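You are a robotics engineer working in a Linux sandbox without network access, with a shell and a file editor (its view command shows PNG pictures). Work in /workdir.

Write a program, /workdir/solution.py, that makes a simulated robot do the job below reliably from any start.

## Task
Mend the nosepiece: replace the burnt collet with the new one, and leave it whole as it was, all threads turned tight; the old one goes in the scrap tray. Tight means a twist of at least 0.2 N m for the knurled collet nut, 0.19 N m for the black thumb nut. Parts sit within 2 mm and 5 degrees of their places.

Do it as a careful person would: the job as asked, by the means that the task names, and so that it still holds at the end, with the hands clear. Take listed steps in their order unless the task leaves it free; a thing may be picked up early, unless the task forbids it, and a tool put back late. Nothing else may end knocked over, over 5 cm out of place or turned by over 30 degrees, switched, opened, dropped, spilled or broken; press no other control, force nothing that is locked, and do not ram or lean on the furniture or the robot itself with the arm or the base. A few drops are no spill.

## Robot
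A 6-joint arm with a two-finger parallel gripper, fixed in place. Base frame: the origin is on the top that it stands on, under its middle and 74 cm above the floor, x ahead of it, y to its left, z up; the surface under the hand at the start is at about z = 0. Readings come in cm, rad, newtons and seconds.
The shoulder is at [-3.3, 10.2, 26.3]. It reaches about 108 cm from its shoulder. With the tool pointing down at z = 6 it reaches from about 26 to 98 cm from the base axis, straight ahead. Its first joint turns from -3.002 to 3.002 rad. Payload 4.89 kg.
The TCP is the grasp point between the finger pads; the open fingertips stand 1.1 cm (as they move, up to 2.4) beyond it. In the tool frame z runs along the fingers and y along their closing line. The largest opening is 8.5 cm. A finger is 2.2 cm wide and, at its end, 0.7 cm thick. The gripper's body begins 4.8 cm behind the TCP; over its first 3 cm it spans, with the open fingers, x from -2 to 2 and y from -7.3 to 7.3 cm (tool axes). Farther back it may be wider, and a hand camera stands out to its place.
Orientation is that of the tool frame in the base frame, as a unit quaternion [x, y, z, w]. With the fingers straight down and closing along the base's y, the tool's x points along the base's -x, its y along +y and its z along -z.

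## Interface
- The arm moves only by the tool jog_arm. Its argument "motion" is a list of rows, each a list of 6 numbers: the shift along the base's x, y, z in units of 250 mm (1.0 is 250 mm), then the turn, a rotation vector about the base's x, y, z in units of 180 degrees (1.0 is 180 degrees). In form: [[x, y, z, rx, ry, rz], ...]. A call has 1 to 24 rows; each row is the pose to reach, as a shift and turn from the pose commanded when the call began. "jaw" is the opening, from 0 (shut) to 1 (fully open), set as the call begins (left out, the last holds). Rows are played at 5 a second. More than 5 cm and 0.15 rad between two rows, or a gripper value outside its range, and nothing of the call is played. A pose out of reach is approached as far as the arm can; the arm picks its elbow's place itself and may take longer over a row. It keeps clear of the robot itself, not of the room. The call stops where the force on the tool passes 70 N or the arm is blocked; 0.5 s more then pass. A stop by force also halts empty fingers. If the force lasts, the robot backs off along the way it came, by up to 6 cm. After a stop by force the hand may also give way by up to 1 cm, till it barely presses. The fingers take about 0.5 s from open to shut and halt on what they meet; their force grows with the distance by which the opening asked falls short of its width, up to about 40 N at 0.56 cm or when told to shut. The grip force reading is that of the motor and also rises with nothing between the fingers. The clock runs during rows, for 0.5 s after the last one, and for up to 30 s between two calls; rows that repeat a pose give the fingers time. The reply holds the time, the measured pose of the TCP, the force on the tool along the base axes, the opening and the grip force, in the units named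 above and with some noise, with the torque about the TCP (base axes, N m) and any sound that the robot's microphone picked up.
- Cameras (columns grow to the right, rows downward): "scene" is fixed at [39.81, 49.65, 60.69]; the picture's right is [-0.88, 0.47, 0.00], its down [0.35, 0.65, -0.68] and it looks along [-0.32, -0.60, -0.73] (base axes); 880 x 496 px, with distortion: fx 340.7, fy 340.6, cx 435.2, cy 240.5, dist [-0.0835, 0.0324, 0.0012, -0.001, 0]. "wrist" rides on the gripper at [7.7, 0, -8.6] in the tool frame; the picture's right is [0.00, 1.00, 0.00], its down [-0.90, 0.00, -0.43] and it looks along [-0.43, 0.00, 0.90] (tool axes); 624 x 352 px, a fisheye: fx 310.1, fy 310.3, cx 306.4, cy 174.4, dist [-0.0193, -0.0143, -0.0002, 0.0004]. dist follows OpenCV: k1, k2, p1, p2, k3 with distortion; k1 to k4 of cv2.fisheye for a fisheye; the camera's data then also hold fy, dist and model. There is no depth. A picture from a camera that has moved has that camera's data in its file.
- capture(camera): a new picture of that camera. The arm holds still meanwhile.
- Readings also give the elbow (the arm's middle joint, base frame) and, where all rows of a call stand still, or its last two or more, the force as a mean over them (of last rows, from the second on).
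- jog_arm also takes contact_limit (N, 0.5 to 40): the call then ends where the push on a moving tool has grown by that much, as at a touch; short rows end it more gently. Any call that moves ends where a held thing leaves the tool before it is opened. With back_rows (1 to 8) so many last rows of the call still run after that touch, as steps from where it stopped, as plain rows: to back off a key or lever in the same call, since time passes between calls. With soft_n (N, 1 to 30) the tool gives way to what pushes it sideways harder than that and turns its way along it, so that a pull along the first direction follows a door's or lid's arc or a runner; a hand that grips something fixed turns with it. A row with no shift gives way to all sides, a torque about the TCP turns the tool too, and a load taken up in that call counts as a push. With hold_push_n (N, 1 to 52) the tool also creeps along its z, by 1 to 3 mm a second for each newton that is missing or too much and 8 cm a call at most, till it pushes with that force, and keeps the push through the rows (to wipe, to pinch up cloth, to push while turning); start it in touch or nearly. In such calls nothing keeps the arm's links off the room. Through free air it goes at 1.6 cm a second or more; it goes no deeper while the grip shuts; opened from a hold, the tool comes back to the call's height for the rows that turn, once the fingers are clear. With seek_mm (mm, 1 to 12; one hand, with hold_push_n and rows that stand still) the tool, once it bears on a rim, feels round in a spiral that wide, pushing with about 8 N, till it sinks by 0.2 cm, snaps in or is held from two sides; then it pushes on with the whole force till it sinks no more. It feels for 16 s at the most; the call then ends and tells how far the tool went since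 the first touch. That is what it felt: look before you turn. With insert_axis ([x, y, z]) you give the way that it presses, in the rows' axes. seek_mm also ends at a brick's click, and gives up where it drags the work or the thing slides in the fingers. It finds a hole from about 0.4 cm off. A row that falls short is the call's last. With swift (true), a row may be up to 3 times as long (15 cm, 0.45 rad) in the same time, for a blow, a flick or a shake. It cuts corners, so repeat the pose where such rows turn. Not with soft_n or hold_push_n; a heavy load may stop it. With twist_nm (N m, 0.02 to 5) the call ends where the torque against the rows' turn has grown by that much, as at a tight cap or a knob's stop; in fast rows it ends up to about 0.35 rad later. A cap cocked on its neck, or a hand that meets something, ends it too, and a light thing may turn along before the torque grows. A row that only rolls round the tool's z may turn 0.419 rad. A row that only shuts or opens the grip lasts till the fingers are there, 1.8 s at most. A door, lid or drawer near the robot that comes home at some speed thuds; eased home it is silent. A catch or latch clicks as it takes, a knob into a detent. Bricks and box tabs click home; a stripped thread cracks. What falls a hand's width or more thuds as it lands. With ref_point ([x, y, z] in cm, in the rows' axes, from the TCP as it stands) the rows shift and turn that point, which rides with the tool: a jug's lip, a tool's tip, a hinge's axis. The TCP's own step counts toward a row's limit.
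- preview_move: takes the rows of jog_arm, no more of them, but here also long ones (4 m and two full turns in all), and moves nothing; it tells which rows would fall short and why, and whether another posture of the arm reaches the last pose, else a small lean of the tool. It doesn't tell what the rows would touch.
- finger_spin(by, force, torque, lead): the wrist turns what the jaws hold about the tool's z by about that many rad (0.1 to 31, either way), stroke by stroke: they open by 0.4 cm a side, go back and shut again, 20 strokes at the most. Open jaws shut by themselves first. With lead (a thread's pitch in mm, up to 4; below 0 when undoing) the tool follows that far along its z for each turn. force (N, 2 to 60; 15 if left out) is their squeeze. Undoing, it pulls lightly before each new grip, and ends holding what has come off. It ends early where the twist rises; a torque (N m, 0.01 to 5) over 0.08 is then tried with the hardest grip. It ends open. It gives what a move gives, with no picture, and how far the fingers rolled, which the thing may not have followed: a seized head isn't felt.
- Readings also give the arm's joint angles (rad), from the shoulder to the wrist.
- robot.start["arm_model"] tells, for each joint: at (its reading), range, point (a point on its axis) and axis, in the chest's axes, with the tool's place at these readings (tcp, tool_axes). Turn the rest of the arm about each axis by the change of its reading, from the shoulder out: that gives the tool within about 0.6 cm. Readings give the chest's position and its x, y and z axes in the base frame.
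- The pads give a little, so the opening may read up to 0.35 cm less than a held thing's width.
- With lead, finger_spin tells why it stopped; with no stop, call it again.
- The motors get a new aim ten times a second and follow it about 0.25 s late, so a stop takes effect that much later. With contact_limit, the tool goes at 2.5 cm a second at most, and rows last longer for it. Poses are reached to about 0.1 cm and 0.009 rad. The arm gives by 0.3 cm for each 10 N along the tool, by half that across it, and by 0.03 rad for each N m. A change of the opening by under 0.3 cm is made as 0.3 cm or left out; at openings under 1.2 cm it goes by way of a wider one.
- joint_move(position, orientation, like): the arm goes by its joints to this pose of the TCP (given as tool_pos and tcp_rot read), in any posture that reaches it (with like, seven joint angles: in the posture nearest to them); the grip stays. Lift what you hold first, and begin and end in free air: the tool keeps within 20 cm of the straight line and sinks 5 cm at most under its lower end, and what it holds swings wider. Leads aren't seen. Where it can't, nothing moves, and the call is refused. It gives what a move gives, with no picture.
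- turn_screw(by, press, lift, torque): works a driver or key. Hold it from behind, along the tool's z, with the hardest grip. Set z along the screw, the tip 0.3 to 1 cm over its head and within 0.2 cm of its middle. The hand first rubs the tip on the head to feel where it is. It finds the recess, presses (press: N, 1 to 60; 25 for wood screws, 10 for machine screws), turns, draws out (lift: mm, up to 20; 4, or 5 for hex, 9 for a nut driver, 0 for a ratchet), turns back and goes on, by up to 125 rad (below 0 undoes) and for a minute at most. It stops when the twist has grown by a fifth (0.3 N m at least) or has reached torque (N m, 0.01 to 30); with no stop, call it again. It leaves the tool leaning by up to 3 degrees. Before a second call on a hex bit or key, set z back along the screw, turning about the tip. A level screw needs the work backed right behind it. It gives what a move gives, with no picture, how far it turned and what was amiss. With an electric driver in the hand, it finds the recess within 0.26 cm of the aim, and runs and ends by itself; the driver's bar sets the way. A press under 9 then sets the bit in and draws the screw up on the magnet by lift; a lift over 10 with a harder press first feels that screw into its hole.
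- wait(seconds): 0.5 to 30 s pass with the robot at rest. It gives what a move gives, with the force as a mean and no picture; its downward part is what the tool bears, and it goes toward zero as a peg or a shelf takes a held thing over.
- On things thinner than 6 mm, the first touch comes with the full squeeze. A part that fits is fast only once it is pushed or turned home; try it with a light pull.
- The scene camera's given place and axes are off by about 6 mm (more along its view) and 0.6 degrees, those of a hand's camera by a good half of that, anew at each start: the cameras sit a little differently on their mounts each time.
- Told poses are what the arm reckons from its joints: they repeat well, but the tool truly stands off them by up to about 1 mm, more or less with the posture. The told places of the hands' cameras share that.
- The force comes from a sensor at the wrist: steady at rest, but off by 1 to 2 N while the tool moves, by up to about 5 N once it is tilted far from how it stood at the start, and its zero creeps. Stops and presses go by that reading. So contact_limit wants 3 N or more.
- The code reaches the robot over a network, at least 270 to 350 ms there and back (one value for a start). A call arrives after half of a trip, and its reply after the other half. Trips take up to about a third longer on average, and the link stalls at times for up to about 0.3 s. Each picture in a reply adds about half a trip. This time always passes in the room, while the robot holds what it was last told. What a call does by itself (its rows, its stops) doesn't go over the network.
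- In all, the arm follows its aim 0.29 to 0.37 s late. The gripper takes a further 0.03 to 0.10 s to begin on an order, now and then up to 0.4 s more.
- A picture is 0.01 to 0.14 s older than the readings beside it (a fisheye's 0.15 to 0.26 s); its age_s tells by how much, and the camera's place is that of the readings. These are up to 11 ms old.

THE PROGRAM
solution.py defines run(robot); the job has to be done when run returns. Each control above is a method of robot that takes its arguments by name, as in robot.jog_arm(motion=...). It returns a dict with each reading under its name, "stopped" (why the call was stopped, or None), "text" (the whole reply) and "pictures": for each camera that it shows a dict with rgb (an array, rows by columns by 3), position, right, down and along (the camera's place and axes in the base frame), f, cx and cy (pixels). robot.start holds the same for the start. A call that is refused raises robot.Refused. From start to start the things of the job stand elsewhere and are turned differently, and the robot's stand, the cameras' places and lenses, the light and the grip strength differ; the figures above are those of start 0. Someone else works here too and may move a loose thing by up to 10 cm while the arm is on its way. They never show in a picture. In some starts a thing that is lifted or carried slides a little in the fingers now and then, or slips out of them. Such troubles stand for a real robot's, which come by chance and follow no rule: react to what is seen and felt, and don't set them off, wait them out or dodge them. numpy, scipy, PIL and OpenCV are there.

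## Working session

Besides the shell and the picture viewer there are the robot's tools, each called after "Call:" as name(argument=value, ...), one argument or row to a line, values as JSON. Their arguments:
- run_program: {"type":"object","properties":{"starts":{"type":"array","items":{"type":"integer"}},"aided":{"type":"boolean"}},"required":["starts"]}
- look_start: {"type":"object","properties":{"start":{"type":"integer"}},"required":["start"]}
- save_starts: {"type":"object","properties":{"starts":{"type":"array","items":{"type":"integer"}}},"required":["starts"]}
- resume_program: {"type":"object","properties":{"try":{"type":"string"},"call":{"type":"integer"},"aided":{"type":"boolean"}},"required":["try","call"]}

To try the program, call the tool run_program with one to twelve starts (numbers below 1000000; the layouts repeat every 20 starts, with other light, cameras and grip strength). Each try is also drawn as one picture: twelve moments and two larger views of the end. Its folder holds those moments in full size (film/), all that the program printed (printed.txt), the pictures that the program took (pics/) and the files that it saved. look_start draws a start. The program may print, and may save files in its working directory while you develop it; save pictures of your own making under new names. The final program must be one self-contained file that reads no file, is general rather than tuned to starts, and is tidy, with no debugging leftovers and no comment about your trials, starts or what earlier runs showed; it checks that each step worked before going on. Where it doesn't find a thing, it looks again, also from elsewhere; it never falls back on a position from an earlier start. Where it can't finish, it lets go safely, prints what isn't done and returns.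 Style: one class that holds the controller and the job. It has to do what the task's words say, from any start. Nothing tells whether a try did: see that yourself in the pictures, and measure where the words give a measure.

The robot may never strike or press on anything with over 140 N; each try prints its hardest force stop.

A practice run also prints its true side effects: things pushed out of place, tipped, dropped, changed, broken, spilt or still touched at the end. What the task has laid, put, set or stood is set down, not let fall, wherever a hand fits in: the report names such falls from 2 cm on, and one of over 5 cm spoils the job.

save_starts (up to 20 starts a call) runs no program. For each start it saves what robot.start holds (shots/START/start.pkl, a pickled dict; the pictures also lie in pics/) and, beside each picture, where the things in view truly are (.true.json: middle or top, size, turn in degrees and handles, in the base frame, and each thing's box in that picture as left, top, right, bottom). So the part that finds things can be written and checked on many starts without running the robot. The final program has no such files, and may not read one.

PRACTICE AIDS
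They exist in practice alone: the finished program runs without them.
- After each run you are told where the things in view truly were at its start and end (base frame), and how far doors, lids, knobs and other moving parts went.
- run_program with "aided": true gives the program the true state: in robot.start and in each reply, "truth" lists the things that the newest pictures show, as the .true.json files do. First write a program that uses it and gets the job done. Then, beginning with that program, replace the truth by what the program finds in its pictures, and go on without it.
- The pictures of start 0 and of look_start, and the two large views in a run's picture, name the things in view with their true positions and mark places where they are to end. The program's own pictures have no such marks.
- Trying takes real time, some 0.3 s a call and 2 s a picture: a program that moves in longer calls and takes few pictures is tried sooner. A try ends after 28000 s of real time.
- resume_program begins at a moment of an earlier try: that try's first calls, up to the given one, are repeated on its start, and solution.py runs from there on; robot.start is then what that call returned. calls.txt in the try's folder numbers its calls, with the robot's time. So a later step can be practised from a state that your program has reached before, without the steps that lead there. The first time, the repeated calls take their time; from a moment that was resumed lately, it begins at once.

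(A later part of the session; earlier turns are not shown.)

```bash
cd /workdir && cat src/a_geometry.py
```

```text
"""Replace the burnt collet of a stud gun's nosepiece.

Things are found by fitting their shapes to the edges in the hand camera's pictures.
Lengths are in cm and angles in rad. A pose is a 4x4 matrix in the base frame.
"""
from contextlib import suppress
from types import SimpleNamespace

import cv2
import numpy as np
from numpy.linalg import inv, norm
from scipy.spatial.transform import Rotation

UP = np.array([0.0, 0.0, 1.0])
POINTING_DOWN = np.diag([-1.0, 1.0, -1.0])
SHOULDER = np.array([6.0, 0.0, 26.3])
CAMERA = np.array([7.7, 0.0, -8.6])
FULL_OPENING = 8.5
EASY_REACH = 93.0
WRIST_LIMIT = 2.8
LEAN_LIMIT = np.radians(54)
SURVEY_HEIGHT = 34.0
MAP_SPAN, MAP_CELL = 45.0, 0.1
GOOD_FIT = 0.4
TORQUE_AIM, TORQUE_SURE, TORQUE_LEAST = 0.35, 0.28, 0.23

# Colours as hue (degrees), its tolerance and the least saturation, in log-chroma.
HUES = {"bench": (-133, 26, 0.10), "teal": (180, 24, 0.07), "red": (5, 14, 0.45),
        "copper": (34, 22, 0.14), "brass": (76, 24, 0.16)}
BENCH_COLOUR = np.array([0.75, 0.86, 1.0])


# ---------------------------------------------------------------- poses and shapes

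def rotation(vector):
    return cv2.Rodrigues(np.asarray(vector, float))[0]


def frame(position=(0, 0, 0), turn=(0, 0, 0)):
    """A pose; turn is a rotation vector or a rotation matrix."""
    pose = np.eye(4)
    pose[:3, :3] = turn if np.ndim(turn) == 2 else rotation(turn)
    pose[:3, 3] = position
    return pose


def raised(pose, height):
    return frame(UP * height) @ pose


def moved(pose, points):
    return np.asarray(points, float) @ pose[:3, :3].T + pose[:3, 3]


def unit(vectors):
    return vectors / (norm(vectors, axis=-1, keepdims=True) + 1e-12)


def wrapped(angle):
    return (angle + np.pi) % (2 * np.pi) - np.pi


def heading(angle):
    return np.array([np.cos(angle), np.sin(angle), 0.0])


def bearing(vector):
    return np.arctan2(vector[1], vector[0])


def angle_between(a, b):
    return np.arctan2(norm(np.cross(a, b)), a @ b)


def swing(a, b):
    """The rotation vector of the shortest turn from direction a to direction b."""
    return unit(np.cross(a, b)) * angle_between(a, b)


def all_round(count):
    return np.arange(count) * 2 * np.pi / count


def attitude(yaw, lean=(0, 0, 0)):
    """The tool's orientation: pointing down, turned by yaw, then leant by a rotation vector."""
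    return rotation(lean) @ rotation(UP * yaw) @ POINTING_DOWN


def yaw_and_lean(pose):
    lean = swing(-UP, pose[:3, 2])
    return bearing(-rotation(-lean) @ pose[:3, 0]), lean


def circle(radius, x=0.0, y=0.0):
    angles = all_round(32 if radius > 0.7 else 20)
    return np.c_[x + radius * np.cos(angles), y + radius * np.sin(angles)]


def oblong(x0, x1, y0, y1):
    return np.array([[x0, y0], [x1, y0], [x1, y1], [x0, y1]], float)


def chamfered(x, y, cut):
    half = np.array([[x, cut - y], [x, y - cut], [x - cut, y], [cut - x, y]])
    return np.r_[half, -half]


def edge_rows(start, end, face_a, face_b, sharp):
    """Samples along one edge: point, direction, both faces' normals, sharpness."""
    count = max(1, round(norm(end - start) / 0.3))
    return [np.r_[start + (end - start) * (i + 0.5) / count, unit(end - start), face_a, face_b, sharp]
            for i in range(count)]


def solid(outline, z0, z1, taper=1.0, sharp=(True, True)):
    """A convex prism, narrowing by taper towards its top. Rims that aren't sharp show only in outline."""
    middle = outline.mean(0)
    low = np.c_[outline, np.full(len(outline), z0)]
    high = np.c_[middle + (outline - middle) * taper, np.full(len(outline), z1)]
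    low_next, high_next = np.roll(low, -1, 0), np.roll(high, -1, 0)
    sides = unit(np.cross(low_next - low, high - low))
    edges = []
    for i, side in enumerate(sides):
        edges += edge_rows(low[i], high[i], sides[i - 1], side, len(outline) < 8)
        edges += edge_rows(low[i], low_next[i], side, -UP, sharp[0])
        edges += edge_rows(high[i], high_next[i], side, UP, sharp[1])
    planes = np.r_[np.c_[sides, -(sides * low).sum(1)], [[0, 0, -1, z0], [0, 0, 1, -z1]]]
    return np.array(edges), planes, np.r_[low, high]


def mark(outline, z, facing=1):
    """The outline of a hole or a label on a level face."""
    ring = np.c_[outline, np.full(len(outline), z)]
    rows = [edge_rows(a, b, facing * UP, facing * UP, True) for a, b in zip(ring, np.roll(ring, -1, 0))]
    return np.vstack(rows), None, None


def shape_of(*pieces):
    """A shape made of solids and marks."""
    solids = [(planes, corners) for _, planes, corners in pieces if planes is not None]
    return SimpleNamespace(edges=np.vstack([edges for edges, _, _ in pieces]), solids=solids,
                           corners=np.vstack([corners for _, corners in solids]))


def joined(things):
    """One shape from (shape, pose) pairs."""
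    pieces = []
    for shape, pose in things:
        edges = shape.edges.copy()
        edges[:, :12] = (edges[:, :12].reshape(-1, 3) @ pose[:3, :3].T).reshape(-1, 12)
        edges[:, :3] += pose[:3, 3]
        pieces.append((edges, None, None))
        pieces += [(edges[:0], planes @ inv(pose), moved(pose, corners)) for planes, corners in shape.solids]
    return shape_of(*pieces)


def middle_of(shape, pose):
    return moved(pose, (shape.corners.min(0) + shape.corners.max(0)) / 2)


def resting(shape, turn, spot):
    """The pose in which a shape, so turned, stands on a spot with its middle over it."""
    pose = frame(turn=turn)
    offset = np.r_[middle_of(shape, pose)[:2], moved(pose, shape.corners)[:, 2].min()]
    return frame(spot - offset, turn)


def hidden(shape, points, eye):
    """Which of the points the shape's solids hide from the eye."""
    result = np.zeros(len(points), bool)
    for planes, _ in shape.solids:
        slope = (eye - points) @ planes[:, :3].T + 1e-12
        cut = -(points @ planes[:, :3].T + planes[:, 3] + 0.01) / slope
        result |= np.where(slope > 0, cut, 1).min(1) > np.where(slope < 0, cut, 0).max(1).clip(0)
    return result


# The stand's frame lies on the bench under the spindle, x through the legs, the label towards -y.
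STAND = shape_of(
    solid(oblong(-7.55, 7.55, -5.74, 5.14), 0, 0.8, sharp=(False, True)),
    mark(oblong(-4.62, 4.62, -5.12, -3.67), 0.81),
    solid(oblong(-2.85, 2.85, -2.73, 2.73), 0.8, 1.8, sharp=(True, False)),
    solid(oblong(-5.77, 5.77, -2.07, 2.07), 1.85, 2.57),
    solid(circle(1.45), 2.57, 3.4), solid(circle(0.93), 3.4, 5.03), mark(circle(0.52), 5.03),
    *[solid(circle(0.62, x), 2.57, 6.6) for x in (-4.8, 4.8)],
    *[solid(circle(0.33, x), 6.6, 8.23) for x in (-4.8, 4.8)],
    *[solid(circle(0.72, x, y), 0.8, 1.1, sharp=(False, False)) for x in (-6.38, 6.38) for y in (-4.4, 3.8)])
TRAY = shape_of(
    solid(oblong(-5.9, 5.9, -4.5, 4.5), 0, 0.4),
    *[solid(oblong(x, x + 0.3, -4.6, 4.6), 2.5, 3.0) for x in (-6.4, 6.1)],
    *[solid(oblong(-6.1, 6.1, y, y + 0.3), 2.5, 3.0) for y in (-4.85, 4.55)])
TRAY.edges = solid(chamfered(6.06, 4.6, 0.35), 0, 3.0, taper=1.06, sharp=(False, False))[0]
HOLDER = shape_of(solid(oblong(-5.5, 5.5, -2.8, 2.8), 0, 2.2))
COLLET = shape_of(solid(circle(0.46), 0, 1.43), solid(circle(0.85), 1.43, 1.75),
                  solid(circle(0.58), 1.75, 3.9, sharp=(True, False)),
                  solid(circle(0.58), 3.9, 4.0, taper=0.87, sharp=(False, True)), mark(circle(0.22), 4.0))
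COLLET_NUT = shape_of(solid(circle(1.49), 0, 1.66, sharp=(True, False)),
                      solid(circle(1.49), 1.66, 1.8, taper=0.91, sharp=(False, True)),
                      mark(circle(0.63), 1.8), mark(circle(0.95), 0, facing=-1))
THUMB_NUT = shape_of(solid(circle(0.77), 0, 1.08), solid(circle(1.29), 1.08, 2.1, sharp=(True, False)),
                     solid(circle(1.29), 2.1, 2.2, taper=0.92, sharp=(False, True)),
                     mark(circle(0.41), 2.2), mark(circle(0.41), 0, facing=-1))
FOOT = shape_of(solid(oblong(-6, 6, -1.69, 1.69), 0, 0.9), solid(circle(1.28), 0.9, 1.9), mark(circle(0.94), 1.9),
                mark(circle(0.94), 0, facing=-1),
                *[mark(circle(0.52, x), z, facing) for x in (-4.8, 4.8) for z, facing in ((0.9, 1), (0, -1))])


def tip_length(width):
    """How far the fingertips stand beyond the TCP at an opening."""
    return np.interp(width, [0, 1.2, 3.0, 4.5, 6.5, 8.5], [2.45, 2.48, 2.41, 2.24, 1.85, 1.13])


def block(low, high, spacing):
    """Points that fill a box."""
    axes = [np.linspace(a, b, int(abs(b - a) / spacing) + 2) for a, b in zip(low, high)]
    return np.stack(np.meshgrid(*axes), -1).reshape(-1, 3)


def finger_blocks(width):
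    """Both fingers' pads and links as blocks of points, in the tool frame."""
    half, tip = width / 2, tip_length(width)
    finger = [block((-1.1, half, tip - 3.75), (1.1, half + 0.75, tip), 0.4),
              block((-0.9, half + 0.7, tip - 4.2), (0.9, half + 1.5, tip - 0.7), 0.8),
              block((-2, half, -4.2), (2, half + 3.1, tip - 4.2), 1.0),
              block((-2, 0, -9.3), (2, max(6.2, half + 3.1), -4.8), 1.4)]
    return finger + [points * [1, -1, 1] for points in finger]


def hand_points(width):
    """The fingers, the gripper's body, the wrist and the camera as points, in the tool frame."""
    body = [np.c_[circle(4.0 if z > -16 else 5.0)[::2], np.full(16, z)] for z in np.arange(-6.3, -30, -2)]
    return np.vstack([*finger_blocks(width), *body, block((-6, -2, -13), (-4, 2, -8.3), 1.5),
                      block((6.4, -1.4, -11.6), (10.2, 1.4, -7.9), 1.2)])


def arm_joints(tool):
    """Where the wrist's two joints and the forearm's end are with the tool at a pose."""
    wrist = tool[:3, 3] - 24.2 * tool[:3, 2]
    offset = wrist - SHOULDER
    left = heading(bearing(offset) + np.arccos(min(1.0, 13.4 / norm(offset[:2]))))
    knuckle = wrist + 10.0 * unit(np.cross(left, tool[:3, 2]))
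    return wrist, knuckle, knuckle - 12.7 * left


def within_reach(tool):
    return 24 < norm(arm_joints(tool)[2] - SHOULDER) < 80.5


def arm_points(tool):
    """The underside of the wrist and of the forearm's end, as points in the base frame."""
    wrist, knuckle, forearm = arm_joints(tool)
    spine = np.vstack([np.linspace(a, b, 4) for a, b in (
        (wrist, knuckle), (knuckle, forearm), (forearm, forearm + 15 * unit(SHOULDER + 20 * UP - forearm)))])
    skin = np.array([5.5 * heading(angle) - 2 * UP for angle in all_round(6)] + [-5.5 * UP])
    return (spine[:, None] + skin).reshape(-1, 3)
```

```bash
cd /workdir && cat src/b_vision.py
```

```text
# ---------------------------------------------------------------- vision

def make_view(picture, mount, bench, fingers=()):
    """A picture made ready for fitting.

    mount corrects the camera's told pose, bench is the bench's colour in this camera,
    and fingers are blocks of points that stand in the way.
    """
    left, _, right = np.linalg.svd(np.c_[picture["right"], picture["down"], picture["along"]])
    rgb = picture["rgb"].astype(np.float32)
    view = SimpleNamespace(
        pose=frame(picture["position"], left @ right) @ mount, fisheye=picture["model"] == "fisheye",
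        focal=np.array([picture["f"], picture["fy"]]), centre=np.array([picture["cx"], picture["cy"]]),
        dist=picture["dist"], image=cv2.GaussianBlur(np.sqrt(rgb / 255 + 0.02), (0, 0), 0.6),
        paints={}, glare=ramp(rgb.max(2), 200, 235),
        colour=(cv2.GaussianBlur(rgb, (0, 0), 0.8) + 8) * np.float32(BENCH_COLOUR / bench))
    clear = np.ones(rgb.shape[:2], np.float32)
    if view.fisheye:
        rows, columns = np.indices(clear.shape)
        clear[np.hypot(columns - view.centre[0], rows - view.centre[1]) > 0.49 * clear.shape[1]] = 0
    for points in fingers:
        cv2.fillConvexPoly(clear, cv2.convexHull(project(view, points).round().astype(np.int32)), 0)
    view.clear = cv2.erode(clear, np.ones((5, 5)), borderValue=0)
    return view


def project(view, points):
    local = (points - view.pose[:3, 3]) @ view.pose[:3, :3]
    k = view.dist
    if view.fisheye:
        off = np.hypot(local[..., 0], local[..., 1]) + 1e-12
        angle = np.arctan2(off, local[..., 2])
        a2 = np.minimum(angle, 1.3) ** 2
        flat = local[..., :2] * (angle * (1 + a2 * (k[0] + a2 * (k[1] + a2 * (k[2] + a2 * k[3])))) / off)[..., None]
    else:
        flat = local[..., :2] / np.maximum(local[..., 2:], 1e-3)
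        x, y = flat[..., 0], flat[..., 1]
        r2 = np.minimum(x * x + y * y, 4.0)
        gain = 1 + r2 * (k[0] + r2 * (k[1] + r2 * k[4])) + 2 * k[2] * y + 2 * k[3] * x
        flat = np.stack([x * gain + k[3] * r2, y * gain + k[2] * r2], -1)
    return flat * view.focal + view.centre


def sample(image, pixels):
    """The image's values at the pixels, zero outside it."""
    if pixels.size == 0:
        return np.zeros(pixels.shape[:-1] + image.shape[2:])
    flat = np.clip(pixels, -9, 9999).reshape(-1, pixels.shape[-2], 2).astype(np.float32)
    values = cv2.remap(image, flat, None, cv2.INTER_LINEAR, borderMode=cv2.BORDER_CONSTANT)
    return values.reshape(pixels.shape[:-1] + image.shape[2:])


def ramp(value, zero, one):
    return np.clip((value - zero) / (one - zero), 0, 1)


def paint_map(view, paint):
    """How well each pixel fits a paint, from 0 to 1."""
    if paint not in view.paints:
        red, green, blue = np.log(view.colour).transpose(2, 0, 1)
        saturation, light = np.hypot(red - green, green - blue), view.colour.max(2)
        if paint in HUES:
            hue, tolerance, least = HUES[paint]
            off = np.degrees(abs(wrapped(np.arctan2(green - blue, red - green) - np.radians(hue))))
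            match = ramp(off, 1.3 * tolerance, 0.7 * tolerance) * ramp(saturation, 0.7 * least, 1.3 * least)
            if paint in ("copper", "brass"):
                match = np.maximum(match, view.glare * cv2.dilate(match, np.ones((9, 9))))
        elif paint == "burnt":
            match = ramp(light, 0.45, 0.3)
        elif paint == "white":
            match = ramp(light, 1.2, 1.5)
        elif paint == "black":
            match = np.maximum(ramp(saturation, 0.15, 0.1) * ramp(light, 0.9, 0.7), ramp(light, 0.3, 0.2))
        else:
            match = (1 - sum(paint_map(view, other) for other in ("bench", "teal", "red"))).clip(0)
        view.paints[paint] = (match * view.clear).astype(np.float32)
    return view.paints[paint]


def ground_grid(centre, span, cell, z=0.0):
    steps = np.arange(-round(span / cell), round(span / cell) + 1) * cell
    x, y = np.meshgrid(centre[0] + steps, centre[1] + steps)
    return np.stack([x, y, np.full_like(x, z)], -1)


def bench_colour(picture, mount, centre, span, share):
    """The colour of the bluest share of the ground that a picture shows round a centre."""
    view = make_view(picture, mount, BENCH_COLOUR)
    colours = sample(view.colour, project(view, ground_grid(centre, span, span / 60))).reshape(-1, 3)
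    colours = colours[colours.min(1) > 45]
    if len(colours) < 50:
        return BENCH_COLOUR * 150
    blueness = colours[:, 2] / colours[:, 0]
    return np.median(colours[blueness >= np.quantile(blueness, 1 - share)], 0)


def ground_plan(views, paint, grid):
    """How well all views that show a grid point agree that it has the paint."""
    logs, count = 0, 0
    for view in views:
        pixels = project(view, grid)
        seen = sample(view.clear, pixels)
        logs = logs + seen * np.log(sample(paint_map(view, paint), pixels) + 0.1)
        count = count + seen
    return np.where(count > 0.5, np.exp(logs / np.maximum(count, 0.5)) - 0.1, 0).astype(np.float32)


def guesses(views, shape, paint, turns, centre, span, allowed=None, levels=(0.0,), cell=0.3):
    """Rough poses of a shape, at allowed places, where the views show its paint in its outline; best first."""
    plans, found = {}, []
    places = 1 if allowed is None else allowed(ground_grid(centre, span, cell)).astype(np.float32)
    for turn in turns:
        pose = resting(shape, turn, np.zeros(3))
        half = int((abs(moved(pose, shape.corners)[:, :2]).max() + 1.2) / cell) + 2
        inside = np.zeros((2 * half + 1,) * 2, np.float32)
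        for _, corners in shape.solids:
            outline = (moved(pose, corners)[:, :2] / cell + half).round().astype(np.int32)
            cv2.fillConvexPoly(inside, cv2.convexHull(outline), 1)
        around = cv2.dilate(inside, np.ones((3, 3)), iterations=max(2, round(0.9 / cell))) - inside
        for level in levels:
            z = round(2 * (level + min(middle_of(shape, pose)[2], 1.0))) / 2
            grid = ground_grid(centre, span, cell, z)
            if z not in plans:
                plans[z] = ground_plan(views, paint, grid)
            response = cv2.filter2D(plans[z], -1, inside / inside.sum() - around / around.sum()) * places
            for _ in range(4):
                _, value, _, (column, row) = cv2.minMaxLoc(response)
                found.append((value, frame([*grid[row, column, :2], level]) @ pose))
                cv2.circle(response, (column, row), half, 0, -1)
    return sorted(found, key=lambda guess: -guess[0])


def visible_edges(view, shape, pose, screen=None):
    """The edge samples of a shape that the view shows: points, pixels, and normals in the picture."""
    rows = shape.edges
    eye = moved(inv(pose), view.pose[:3, 3])
    sight = unit(eye - rows[:, :3])
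    front_a, front_b = (sight * rows[:, 6:9]).sum(1), (sight * rows[:, 9:12]).sum(1)
    rows = rows[np.where(rows[:, 12] > 0, np.maximum(front_a, front_b) > 0.08, front_a * front_b < 0)]
    rows = rows[~hidden(shape, rows[:, :3], eye)]
    points = moved(pose, rows[:, :3])
    pixels = project(view, points)
    along = project(view, moved(pose, rows[:, :3] + 0.05 * rows[:, 3:6])) - pixels
    keep = sample(view.clear, pixels) > 0.9
    if screen is not None:
        keep &= ~hidden(screen, points, view.pose[:3, 3])
    return points[keep], pixels[keep], unit(along[keep] @ [[0, 1], [-1, 0]])


def edge_search(view, pixels, normals, reach):
    """The offset along each normal to the likeliest edge, and the trust in that edge from 0 to 1."""
    steps = np.arange(-reach - 1.0, reach + 1.01, 0.5)
    line = pixels[:, None] + steps[:, None] * normals[:, None]
    beside = normals[:, None, ::-1] * [1, -1]
    before, here, after = (sample(view.image, line + k * beside) for k in (-1, 0, 1))
    profile = (before + here + after) / 3
    across = norm(profile[:, 2:] - profile[:, :-2], axis=2)
    left, peak, right = across[:, :-2], across[:, 1:-1], across[:, 2:]
    slant = norm(after - before, axis=2)[:, 2:-2] / (2 * peak + 1e-6)
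    trust = ((peak >= left) & (peak > right)) * ramp(peak, 0.008, 0.035) / (1 + (slant / 0.6) ** 4)
    steps = steps[2:-2]
    best = np.arange(len(pixels)), (trust * np.sqrt(peak) * np.exp(-(steps / reach) ** 2)).argmax(1)
    shift = 0.25 * (left - right)[best] / np.minimum((left - 2 * peak + right)[best], -1e-6)
    return steps[best[1]] + shift.clip(-0.5, 0.5), trust[best]


def adjust(views, shape, pose, spread, reaches, basis=None, screen=None, mount_spread=(0,) * 6):
    """Fit a shape's pose to the edges in the views; gives the pose and a correction of the camera's mount.

    spread says how far the pose may shift along and turn about the axes of basis,
    mount_spread the same for the camera. Each reach (pixels) makes one round.
    """
    basis = frame(middle_of(shape, pose)) if basis is None else basis
    local, scale, state = inv(basis) @ pose, np.r_[spread, mount_spread], np.zeros(12)
    mount = np.eye(4)
    for reach in reaches:
        slopes, offsets, trusts = [], [], []
        for view in views:
            view = SimpleNamespace(**{**vars(view), "pose": view.pose @ mount})
            points, pixels, normals = visible_edges(view, shape, pose, screen)
            offset, trust = edge_search(view, pixels, normals, reach)
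            pull = ((project(view, points + 0.01 * np.eye(3)[:, None]) - pixels) * normals).sum(2).T / 0.01
            slopes.append(np.hstack([sign * vectors @ axes[:3, :3] for sign, axes in ((1, basis), (-1, view.pose))
                                     for vectors in (pull, np.cross(points - axes[:3, 3], pull))]))
            offsets.append(offset)
            trusts.append(trust)
        slope, offset, trust = np.vstack(slopes) * scale, np.concatenate(offsets), np.concatenate(trusts)
        step = np.zeros(12)
        for width in (0.6, 0.4, 0.3, 0.25):
            weighted = slope.T * (trust / (1 + ((offset - slope @ step) / (width * reach)) ** 2))
            step = np.linalg.solve(weighted @ slope + np.eye(12), weighted @ offset - state)
        state += step
        change = (state * scale).reshape(4, 3)
        pose, mount = basis @ frame(*change[:2]) @ local, frame(*change[2:])
    return pose, mount


def agreement(views, shape, pose, paint=None, screen=None):
    """The share of a shape's edges that the views show in place, with its paint on one side."""
    scores = []
    for view in views:
        _, pixels, normals = visible_edges(view, shape, pose, screen)
        offset, trust = edge_search(view, pixels, normals, 1.5)
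        score = trust * np.exp(-(offset / 1.1) ** 2)
        if paint:
            sides = pixels + np.array([-2.5, -1.5, 1.5, 2.5])[:, None, None] * normals
            score *= 0.2 + 0.8 * sample(paint_map(view, paint), sides).max(0)
        scores.append(score)
    scores = np.concatenate(scores)
    return scores.sum() / (len(scores) + 10)


def best_fit(views, shape, paint, poses, spread, screen=None, possible=lambda pose: True):
    """Refine each of the poses; gives the score and the pose of the best that is possible."""
    def refined(starts, reaches):
        ends = [adjust(views, shape, pose, spread, reaches, screen=screen)[0] for pose in starts]
        fits = [(agreement(views, shape, pose, paint, screen), pose) for pose in ends if possible(pose)]
        return sorted(fits, key=lambda fit: -fit[0])

    finest = refined([pose for _, pose in refined(poses, (8, 5, 3))[:5]], (4, 3, 2, 2))
    return finest[0] if finest else (0.0, None)


def stand_evidence(view, grid):
    """Where, on a grid of 1 cm, a view shows a teal plate with red on it and bench all round, else wide bench."""
    teal, red, bench = (sample(paint_map(view, paint), project(view, grid)) for paint in ("teal", "red", "bench"))
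    around = (cv2.blur(bench, (31, 31)) * 31 ** 2 - cv2.blur(bench, (19, 19)) * 19 ** 2) / (31 ** 2 - 19 ** 2)
    plate = cv2.blur(teal, (13, 13)).clip(0, 0.4) * (0.3 + ramp(cv2.blur(red, (9, 9)), 0, 0.04))
    return plate * around ** 2 + 0.04 * cv2.blur(bench, (51, 51))
```

```bash
cd /workdir && sed -n 1,430p src/c_job.py
```

```text
# ---------------------------------------------------------------- the things of the job

STANDING = [np.eye(3), rotation([np.pi, 0, 0])]
LYING = [rotation(UP * yaw) @ rotation([0, np.pi / 2, 0]) for yaw in all_round(10)]
FLAT = [rotation(UP * yaw) for yaw in all_round(24)[:12]]
FOOT_TURNS = [flat @ turn for flat in FLAT for turn in STANDING] + LYING
NUDGES = [np.zeros(3)] + [heading(angle + 9 * radius) * radius for radius, count in ((0.07, 6), (0.15, 9))
                          for angle in all_round(count)]


def make_thing(name, shape, paint, turns=FLAT, **more):
    """A thing to look for. pose is None while it is lost, and last is the place to search from."""
    return SimpleNamespace(name=name, shape=shape, paint=paint, turns=turns, pose=None, last=None, **more)


def make_part(name, shape, paint, **measures):
    """A part of the nosepiece, its own z upwards from its underside.

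    seat is its place on the stand and berth its place on the bench, both in the stand's frame.
    It is gripped width wide on a band of heights, the fingertips at pinch and clear of a shoulder.
    Lowered onto the stand off its axis, it meets a rim at that height; it is in once it is lower
    than caught. lead is the pitch of its thread.
    """
    return make_thing(name, shape, paint, FOOT_TURNS if shape is FOOT else STANDING + LYING,
                      mounted=False, misses=[], **{"lead": 0.0, "shoulder": -np.inf, **measures})


def tilt_of(pose):
    return angle_between(pose[:3, 2], UP)


def pitch_of(grip):
    """How far a part's axis is off pointing back along the tool; grip is its pose in the tool frame."""
    return angle_between(grip[:3, 2], -UP)


def upward_of(grip):
    """The direction in the tool frame to turn upwards when the part is set down, as near upright as can be."""
    pitch = pitch_of(grip)
    lean = next(pitch - tilt for tilt in (0, np.pi / 2, np.pi) if pitch - tilt < LEAN_LIMIT)
    return rotation(unit(swing(-UP, grip[:3, 2])) * lean) @ -UP


class Mender:
    """The controller and the job.

    A step that goes wrong and can be taken again raises InterruptedError; one that can't, RuntimeError.
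    """

    def __init__(self, robot):
        self.robot, self.state = robot, robot.start
        self.troubles = (InterruptedError, RuntimeError, robot.Refused)
        self.mount, self.bench = np.eye(4), None
        self.stand = self.map_centre = self.ground = self.inland = None
        self.held = self.grip = self.held_width = None
        self.rest_force = 0.0
        self.thumb_nuts = [
            make_part(f"{name} thumb nut", THUMB_NUT, "black", seat=(4.8 * side, 0, 7.5), berth=(11 * side, 0, 0),
                      width=2.6, band=(1.1, 2.2), pinch=0.75, rim=8.23, caught=8.6, lead=0.125)
            for name, side in (("left", -1), ("right", 1))]
        self.foot = make_part("foot", FOOT, "metal", seat=(0, 0, 6.6), berth=(0, -17, 0),
                              width=3.4, band=(0.05, 0.85), pinch=0.15, rim=8.23, caught=7.0)
        self.collet_nut = make_part("collet nut", COLLET_NUT, "brass", seat=(0, 0, 4.2), berth=(0, -10, 0),
                                    width=3.0, band=(0.1, 1.65), pinch=0.45, rim=7.6, caught=4.9, lead=0.15)
        self.burnt, self.new = (
            make_part(f"{name} collet", COLLET, paint, seat=(0, 0, 3.6), berth=(8, -12, 0),
                      width=1.2, band=(1.9, 3.95), pinch=2.2, shoulder=1.85, rim=5.03, caught=4.0)
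            for name, paint in (("burnt", "burnt"), ("new", "copper")))
        self.tray, self.holder = make_thing("scrap tray", TRAY, "red"), make_thing("collet holder", HOLDER, "white")
        self.assembly = [*self.thumb_nuts, self.foot, self.collet_nut, self.burnt]

    # ------------------------------------------------------------ moving

    @property
    def tool(self):
        return frame(self.state["tool_pos"], Rotation.from_quat(self.state["tcp_rot"]).as_matrix())

    @property
    def wrist(self):
        return self.state["joint angles"][-1]

    @property
    def force(self):
        return self.state.get("mean force", self.state["contact_force"])[2]

    def wrist_at(self, pose):
        """The last joint's angle with the tool at a pose."""
        def roll(tool):
            outward = np.subtract(*arm_joints(tool)[:2])
            return np.arctan2(outward @ tool[:3, 1], -outward @ tool[:3, 0])
        return wrapped(self.wrist + roll(pose) - roll(self.tool))

    def can_take(self, pose):
        return abs(self.wrist_at(pose)) < WRIST_LIMIT and within_reach(pose)

    def upright_tool(self, position, wrist):
        """The pose that points straight down at a position, with the last joint at an angle."""
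        return frame(position, attitude(self.wrist_at(frame(position, POINTING_DOWN)) - wrist))

    def jog(self, rows, **options):
        """Play rows (cm and rad); tells whether they ran to their end."""
        motion = (np.array(rows, float) / [25, 25, 25, np.pi, np.pi, np.pi]).tolist()
        self.state = self.robot.jog_arm(motion=motion, **options)
        if self.held and self.state["gripper_width"] < 0.5 * self.held_width:
            part, self.held = self.held, None
            part.pose, part.last, part.mounted = None, self.tool[:3, 3], False
            raise InterruptedError(f"the {part.name} slipped out of the fingers")
        return not self.state["stopped"]

    def follow(self, poses, **options):
        origin = self.tool
        for first in range(0, len(poses), 20):
            chunk = poses[first:first + 20]
            turns = Rotation.from_matrix([pose[:3, :3] @ origin[:3, :3].T for pose in chunk]).as_rotvec()
            if not self.jog(np.c_[[pose[:3, 3] - origin[:3, 3] for pose in chunk], turns], **options):
                return False
            origin = chunk[-1]
        return True

    def path(self, start, goal, step=3.5):
        """Poses from start to goal, turning the way round that the last joint allows."""
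        (yaw, lean), (end_yaw, end_lean) = yaw_and_lean(start), yaw_and_lean(goal)
        unwound = self.wrist_at(start) - self.wrist_at(goal)
        turn, shift = unwound + wrapped(end_yaw - yaw - unwound), goal[:3, 3] - start[:3, 3]
        count = int(max(norm(shift) / step, (abs(turn) + norm(end_lean - lean)) / 0.14)) + 1
        return [frame(start[:3, 3] + share * shift, attitude(yaw + share * turn, lean + share * (end_lean - lean)))
                for share in np.arange(1, count + 1) / count]

    def move(self, goal):
        if not self.follow(self.path(self.tool, goal) + [goal]):
            raise InterruptedError(f"the arm was stopped: {self.state['stopped']}")

    def settle(self, goal):
        """Move to a pose and correct what is left over."""
        for _ in range(4):
            self.move(goal)
            error = inv(goal) @ self.tool
            if norm(error[:2, 3]) < 0.025 and Rotation.from_matrix(error[:3, :3]).magnitude() < 0.005:
                return
        if norm(error[:3, 3]) > 0.5:
            raise InterruptedError("the arm fell short of its aim")

    def feel(self, rise, limit, step=0.2):
        """Move straight up or down till the force grows by limit; tells whether it did."""
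        return not self.follow(self.path(self.tool, raised(self.tool, rise), step), contact_limit=limit)

    def shift(self, rise):
        """Raise the commanded pose and hold it long enough to read the force."""
        self.jog([[0, 0, rise, 0, 0, 0]] * 3)

    def roll(self, angle, lead=0.0, step=0.41, **options):
        """Turn the upright tool about its axis, anticlockwise from above, rising by lead for each turn."""
        count = int(abs(angle) / step) + 1
        shares = [*np.arange(1, count + 1) / count, 1, 1]
        return self.jog([[0, 0, share * angle * lead / (2 * np.pi), 0, 0, share * angle] for share in shares],
                        **options)

    def set_opening(self, width):
        self.jog([np.zeros(6)], jaw=min(1.0, width / FULL_OPENING))

    def close_on(self, part, width):
        self.set_opening(0.0)
        if not -0.4 < self.state["gripper_width"] - width < 0.16:
            self.set_opening(width + 1.2)
            part.mounted = False
            raise InterruptedError(f"the fingers did not close on the {part.name}")

    def hold(self, part, grip):
        self.held, self.grip, self.held_width = part, grip, self.state["gripper_width"]

    def release(self):
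        part, self.held = self.held, None
        part.pose = self.tool @ self.grip
        self.set_opening(self.held_width + 1.1)

    # ------------------------------------------------------------ keeping clear

    def things(self, without=None):
        """Shapes and poses of all known things that aren't in the hand."""
        return [(STAND, self.stand)] + [
            (thing.shape, thing.pose) for thing in (*self.assembly, self.new, self.tray, self.holder)
            if thing.pose is not None and thing is not without and thing is not self.held]

    def is_near(self, part, shape, pose, gap):
        """Whether a part reaches to within a gap of a shape's footprint."""
        points = moved(inv(pose) @ part.pose, part.shape.corners)[:, :2]
        return (abs(points) < abs(shape.corners[:, :2]).max(0) + gap).all(1).any()

    def cells(self, points):
        """Columns and rows of points in the maps."""
        index = (points[..., :2] - self.map_centre[:2] + MAP_SPAN) / MAP_CELL
        return index.round().clip(0, 2 * MAP_SPAN / MAP_CELL).astype(np.int32)

    def at(self, chart, points):
        cells = self.cells(points)
        return chart[cells[..., 1], cells[..., 0]]

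    def terrain(self, margin, without=None):
        """A map of the height of everything on the bench, widened by a margin."""
        heights = np.zeros_like(self.ground)
        solids = [moved(pose, corners) for shape, pose in self.things(without) for _, corners in shape.solids]
        for corners in sorted(solids, key=lambda points: points[:, 2].max()):
            cv2.fillConvexPoly(heights, cv2.convexHull(self.cells(corners)), float(corners[:, 2].max()))
        size = 2 * round(margin / MAP_CELL) + 1
        return cv2.dilate(np.maximum(heights, self.ground), cv2.getStructuringElement(cv2.MORPH_ELLIPSE, (size, size)))

    def intrusion(self, terrain, tool, points, gap):
        """How much points that ride with the tool, and the arm if it leans, come closer to the terrain than a gap."""
        points = moved(tool, points)
        hand = (self.at(terrain, points) + gap - points[:, 2]).clip(0, 1).sum()
        if tool[2, 2] < -0.95:
            return hand
        points = arm_points(tool)
        return np.inf if (self.at(terrain, points) + gap > points[:, 2]).any() else hand

    def outline(self):
        """The hand and what it holds, with room for that to slide, as points in the tool frame."""
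        points = [hand_points(self.state["gripper_width"])]
        if self.held:
            points += [moved(raised(self.grip, slide), self.held.shape.edges[::3, :3]) for slide in (0.0, 1.2)]
        return np.vstack(points)

    def travel(self, goal):
        """Go up, across and down to a pose, high enough to pass over everything."""
        start, terrain, points = self.tool, self.terrain(1.2).clip(3.8), self.outline()
        height = min(start[2, 3], goal[2, 3])
        while True:
            ends = [raised(pose, max(0.0, height - pose[2, 3])) for pose in (start, goal)]
            across = [ends[0], *self.path(*ends)]
            if height > SURVEY_HEIGHT or not any(self.intrusion(terrain, pose, points, 0.8) for pose in across):
                break
            height += 1.0
        if not self.follow(self.path(start, ends[0]) + across[1:] + self.path(ends[1], goal) + [goal]):
            raise InterruptedError(f"the arm was stopped: {self.state['stopped']}")

    def clear_above(self, pose):
        """The pose, raised as far as it takes to clear everything."""
        terrain, points = self.terrain(1.2).clip(3.8), self.outline()
        while pose[2, 3] < SURVEY_HEIGHT and self.intrusion(terrain, pose, points, 0.8):
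            pose = raised(pose, 0.5)
        return pose

    # ------------------------------------------------------------ looking

    def shoot(self):
        """A picture from the hand, and what stands in its way."""
        picture = self.robot.capture(camera="wrist")["pictures"]["wrist"]
        return picture, [moved(self.tool, points) for points in finger_blocks(self.state["gripper_width"])]

    def view(self, shot):
        return make_view(shot[0], self.mount, self.bench, shot[1])

    def look(self):
        return self.view(self.shoot())

    def viewpoint(self, spot, height, wrist, offset):
        """A tool pose over a spot, moved by an offset towards the camera's side and then into reach."""
        pose = self.upright_tool([spot[0], spot[1], height], wrist)
        position = pose[:3, 3] + offset * pose[:3, 0]
        while not within_reach(frame(position, POINTING_DOWN)):
            position += heading(bearing(position)) * np.sign(60 - norm(position[:2]))
        return self.upright_tool(position, wrist)

    def circle_round(self, spot, height, offset, count=3):
        """Pictures of a spot from all round."""
        if not self.held:
            self.move(self.clear_above(self.tool))
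            self.set_opening(6.0)
        wrists, shots = all_round(count) - np.pi * (1 - 1 / count), []
        for wrist in wrists[::-1] if self.wrist > 0 else wrists:
            self.travel(self.clear_above(self.viewpoint(spot, height, wrist, offset)))
            shots.append(self.shoot())
        return shots

    def find_stand(self):
        """Go over the likeliest places in turn till the hand camera makes out the stand."""
        grid = ground_grid(np.zeros(3), 100, 1.0, 0.8)
        untried = abs(norm(grid[..., :2], axis=2) - 65) < 33
        evidence, picture = np.zeros(untried.shape), self.robot.start["pictures"]["scene"]
        whole = joined([(STAND, np.eye(4))] + [(part.shape, frame(part.seat)) for part in self.assembly])
        self.move(raised(self.tool, max(0.0, SURVEY_HEIGHT + 2 - self.tool[2, 3])))
        for _ in range(8):
            view = make_view(picture, np.eye(4), bench_colour(picture, np.eye(4), np.zeros(3), 100, 0.2))
            evidence = np.maximum(evidence, stand_evidence(view, grid))
            place = grid[untried][evidence[untried].argmax()]
            untried &= norm(grid - place, axis=2) > 12
            self.move(self.viewpoint(place, SURVEY_HEIGHT + 2, 0.0, 4.0))
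            shot = self.shoot()
            self.bench = bench_colour(shot[0], self.mount, place, 30, 0.7)
            view = self.view(shot)
            rough = [pose for _, pose in guesses([view], STAND, "teal", FLAT, place, 25, cell=0.5)[:6]]
            poses = [pose @ frame([0, -0.3, 0], UP * yaw) @ frame([0, 0.3, 0]) for pose in rough for yaw in (0, np.pi)]
            score, self.stand = best_fit([view], whole, None, poses, (1, 1, 0.6, 0, 0, 0.15))
            if score > GOOD_FIT:
                self.stand[2, 3] = 0.0
                return whole, shot
            evidence = np.maximum(evidence, stand_evidence(view, grid))
            picture = self.robot.capture(camera="scene")["pictures"]["scene"]
        raise RuntimeError("the nosepiece is nowhere to be seen")

    def calibrate(self, whole, shots, reaches):
        """Fit the stand's pose and the camera's mount together."""
        self.stand, correction = adjust([self.view(shot) for shot in shots], whole, self.stand,
                                        (1, 1, 0.1, 0.001, 0.001, 0.1), reaches,
                                        mount_spread=(0.35, 0.35, 0.6, 0.007, 0.007, 0.007))
        self.mount = self.mount @ correction
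        for part in self.assembly:
            part.pose, part.mounted = self.seat(part), True

    def map_ground(self, views):
        """Carve the space over the bench: wherever a view shows bench behind a point, nothing stands."""
        def bare(points):
            return np.max([sample(paint_map(view, "bench"), project(view, points)) for view in views], 0) > 0.5

        grid = ground_grid(self.map_centre, MAP_SPAN, 0.5)
        bench = cv2.morphologyEx(bare(grid).astype(np.uint8), cv2.MORPH_CLOSE, np.ones((2, 2)))
        _, labels, sizes, _ = cv2.connectedComponentsWithStats(bench)
        top = cv2.convexHull(cv2.findNonZero((labels == 1 + sizes[1:, cv2.CC_STAT_AREA].argmax()).astype(np.uint8)))
        top = cv2.fillConvexPoly(np.zeros_like(bench), top, 1)
        seen = np.max([sample(view.clear, project(view, grid)) for view in views], 0) > 0.9
        behind = moved(inv(self.stand), grid)[..., 1] > 0
        self.ground = np.zeros((round(2 * MAP_SPAN / MAP_CELL) + 1,) * 2, np.float32)
        blocked = seen & (bench == 0) & ~bare(grid) & ((top > 0) | behind) & (self.at(self.terrain(0.9), grid) == 0)
        heights = np.zeros(blocked.shape, np.float32)
        for height in np.arange(1.0, SURVEY_HEIGHT - 3):
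            heights[blocked] = height
            blocked[blocked] = ~bare(grid[blocked] + height * UP)
        self.ground, self.inland = (cv2.resize(chart, self.ground.shape, interpolation=cv2.INTER_NEAREST)
                                    for chart in (heights, 0.5 * cv2.distanceTransform(top, cv2.DIST_L2, 3)))

    def survey(self):
        """Find the stand, calibrate the hand camera on it, and map what stands round it."""
        whole, shot = self.find_stand()
        shots, self.map_centre = [shot], self.stand[:3, 3].copy()
        for wrist in all_round(4) - 0.75 * np.pi:
            self.move(self.viewpoint(self.map_centre, SURVEY_HEIGHT, wrist, 9.0))
            shots.append(self.shoot())
        self.calibrate(whole, shots, (10, 8, 6, 4, 3, 2))
        self.bench = np.median([bench_colour(picture, self.mount, self.map_centre, 25, 0.8) for picture, _ in shots], 0)
        views = [self.view(shot) for shot in shots]
        self.map_ground(views)
        for thing in (self.tray, self.holder, self.new):
            thing.pose = next(iter(self.sightings(thing, views, self.map_centre, 40)), None)
        self.map_ground(views)
        shots += self.circle_round(self.map_centre, 14.0, 0.0, count=4)
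        self.calibrate(whole, shots, (5, 4, 3, 2, 2))
        views = [self.view(shot) for shot in shots]
        if agreement(views, whole, self.stand) < GOOD_FIT:
            raise RuntimeError("the nosepiece could not be measured")
        self.map_ground(views)

    def seat(self, part):
        return self.stand @ frame(part.seat)

    def could_lie(self, points):
        """Which of the points are over the open bench; tall things such as the leaflet bear lookalikes."""
        return ((self.at(cv2.dilate(self.ground, np.ones((9, 9))), points) < 12) & (self.at(self.inland, points) > 0)
                & (moved(inv(self.stand), points)[..., 1] < 33))

    def rough_poses(self, thing, views, centre, span):
        """Poses at which the thing's colour shows and no known thing accounts for it, best first."""
        def allowed(points):
            return self.could_lie(points) & (norm(points - self.map_centre, axis=-1) > 9 * (thing.turns is FLAT))

        if thing.turns is FLAT:
            return [pose for _, pose in guesses(views, thing.shape, thing.paint, FLAT, centre, span, allowed, cell=0.5)]
        others = joined([(shape, pose) for shape, pose in self.things(thing) if shape is not TRAY and shape is not HOLDER])
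        masked = [SimpleNamespace(**{**vars(view), "clear": view.clear.copy()}) for view in views]
        for view, whole in zip(masked, views):
            view.paints = {thing.paint: paint_map(whole, thing.paint)}
            for _, corners in others.solids[1:]:
                cv2.fillConvexPoly(view.clear, cv2.convexHull(project(view, corners).round().astype(np.int32)), 0)
        found = guesses(masked, thing.shape, thing.paint, thing.turns, centre, span, allowed, levels=(0.0, 1.0, 2.5))
        return [pose for value, pose in found if value > 0.05]

    def identify(self, thing, views, poses):
        """The score and pose of the best fit that rests on something, starting from each of the poses."""
        screen, support = joined(self.things(thing)), self.terrain(0.8, thing)
        spread = (1, 1, 0, 0, 0, 0.2) if thing.turns is FLAT else (0.5, 0.5, 0.4, 0.3, 0.3, 0.3)

        def rests(pose):
            points = moved(pose, thing.shape.edges[:, :3])
            return (self.could_lie(points.mean(0)) and points[:, 2].min() > -0.5
                    and (points[:, 2] - self.at(support, points)).min() < 0.6)

        score, pose = best_fit(views, thing.shape, thing.paint, poses, spread, screen, rests)
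        if pose is not None and abs(pose[2, 2]) > 0.997 and thing.turns is not FLAT:
            basis = frame(middle_of(thing.shape, pose))
            pose = basis @ frame(turn=swing(pose[:3, 2], UP * pose[2, 2])) @ inv(basis) @ pose
            pose = adjust(views, thing.shape, pose, (0.3, 0.3, 0.2, 0, 0, 0.1), (3, 2, 2), screen=screen)[0]
        return score, pose

    def sightings(self, thing, views, centre, span):
        """Poses at which views from afar may show the thing, best first."""
        groups = {}
        for pose in self.rough_poses(thing, views, centre, span):
            spot = tuple(middle_of(thing.shape, pose)[:2])
            groups.setdefault(next((key for key in groups if norm(np.subtract(key, spot)) < 3), spot), []).append(pose)
        starts = [poses[:16] for poses in list(groups.values())[:5]] + [self.near_seat(thing, centre, span)]
        fits = [self.identify(thing, views, poses) for poses in starts]
        return [pose for score, pose in sorted(fits, key=lambda fit: -fit[0]) if score > 0.7 * GOOD_FIT]

    def near_seat(self, thing, centre, span):
        """The poses of a part on its seat and just over it, if that is within a span of a centre."""
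        if thing.turns is FLAT or norm(self.seat(thing)[:2, 3] - centre[:2]) > span:
            return []
        return [raised(self.seat(thing), height) for height in (0.0, 0.6)]

    def inspect(self, thing, pose):
        """Look closely round a pose; tells whether the thing is there, and notes its true pose."""
        spot = middle_of(thing.shape, pose)
        height, span = (14.0, 12.0) if thing.turns is FLAT or thing is self.foot else (9.0, 6.0)
        views = [self.view(shot) for shot in self.circle_round(spot, height + pose[2, 3] * 0.7, 2.0)]
        poses = [pose] + self.near_seat(thing, spot, span) + self.rough_poses(thing, views, spot, span)[:36]
        score, found = self.identify(thing, views, poses)
        if score < GOOD_FIT:
            return False
        thing.pose = found
        if thing.turns is not FLAT:
            offset = found[:3, 3] - self.seat(thing)[:3, 3]
            thing.mounted = norm(offset[:2]) < 0.35 and -0.3 < offset[2] < 1.2 and tilt_of(found) < 0.1
        return True

    def locate(self, thing):
        """Find a thing: where it was last, else wherever wider views from several places suggest."""
        if thing.pose is not None:
            pose, thing.last, thing.pose = thing.pose, thing.pose[:3, 3], None
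            if self.inspect(thing, pose):
                return
        places = moved(self.stand, [[0, -3, 0], [0, -22, 0], [-22, -12, 0], [22, -12, 0], [-20, 10, 0], [20, 10, 0]])
```

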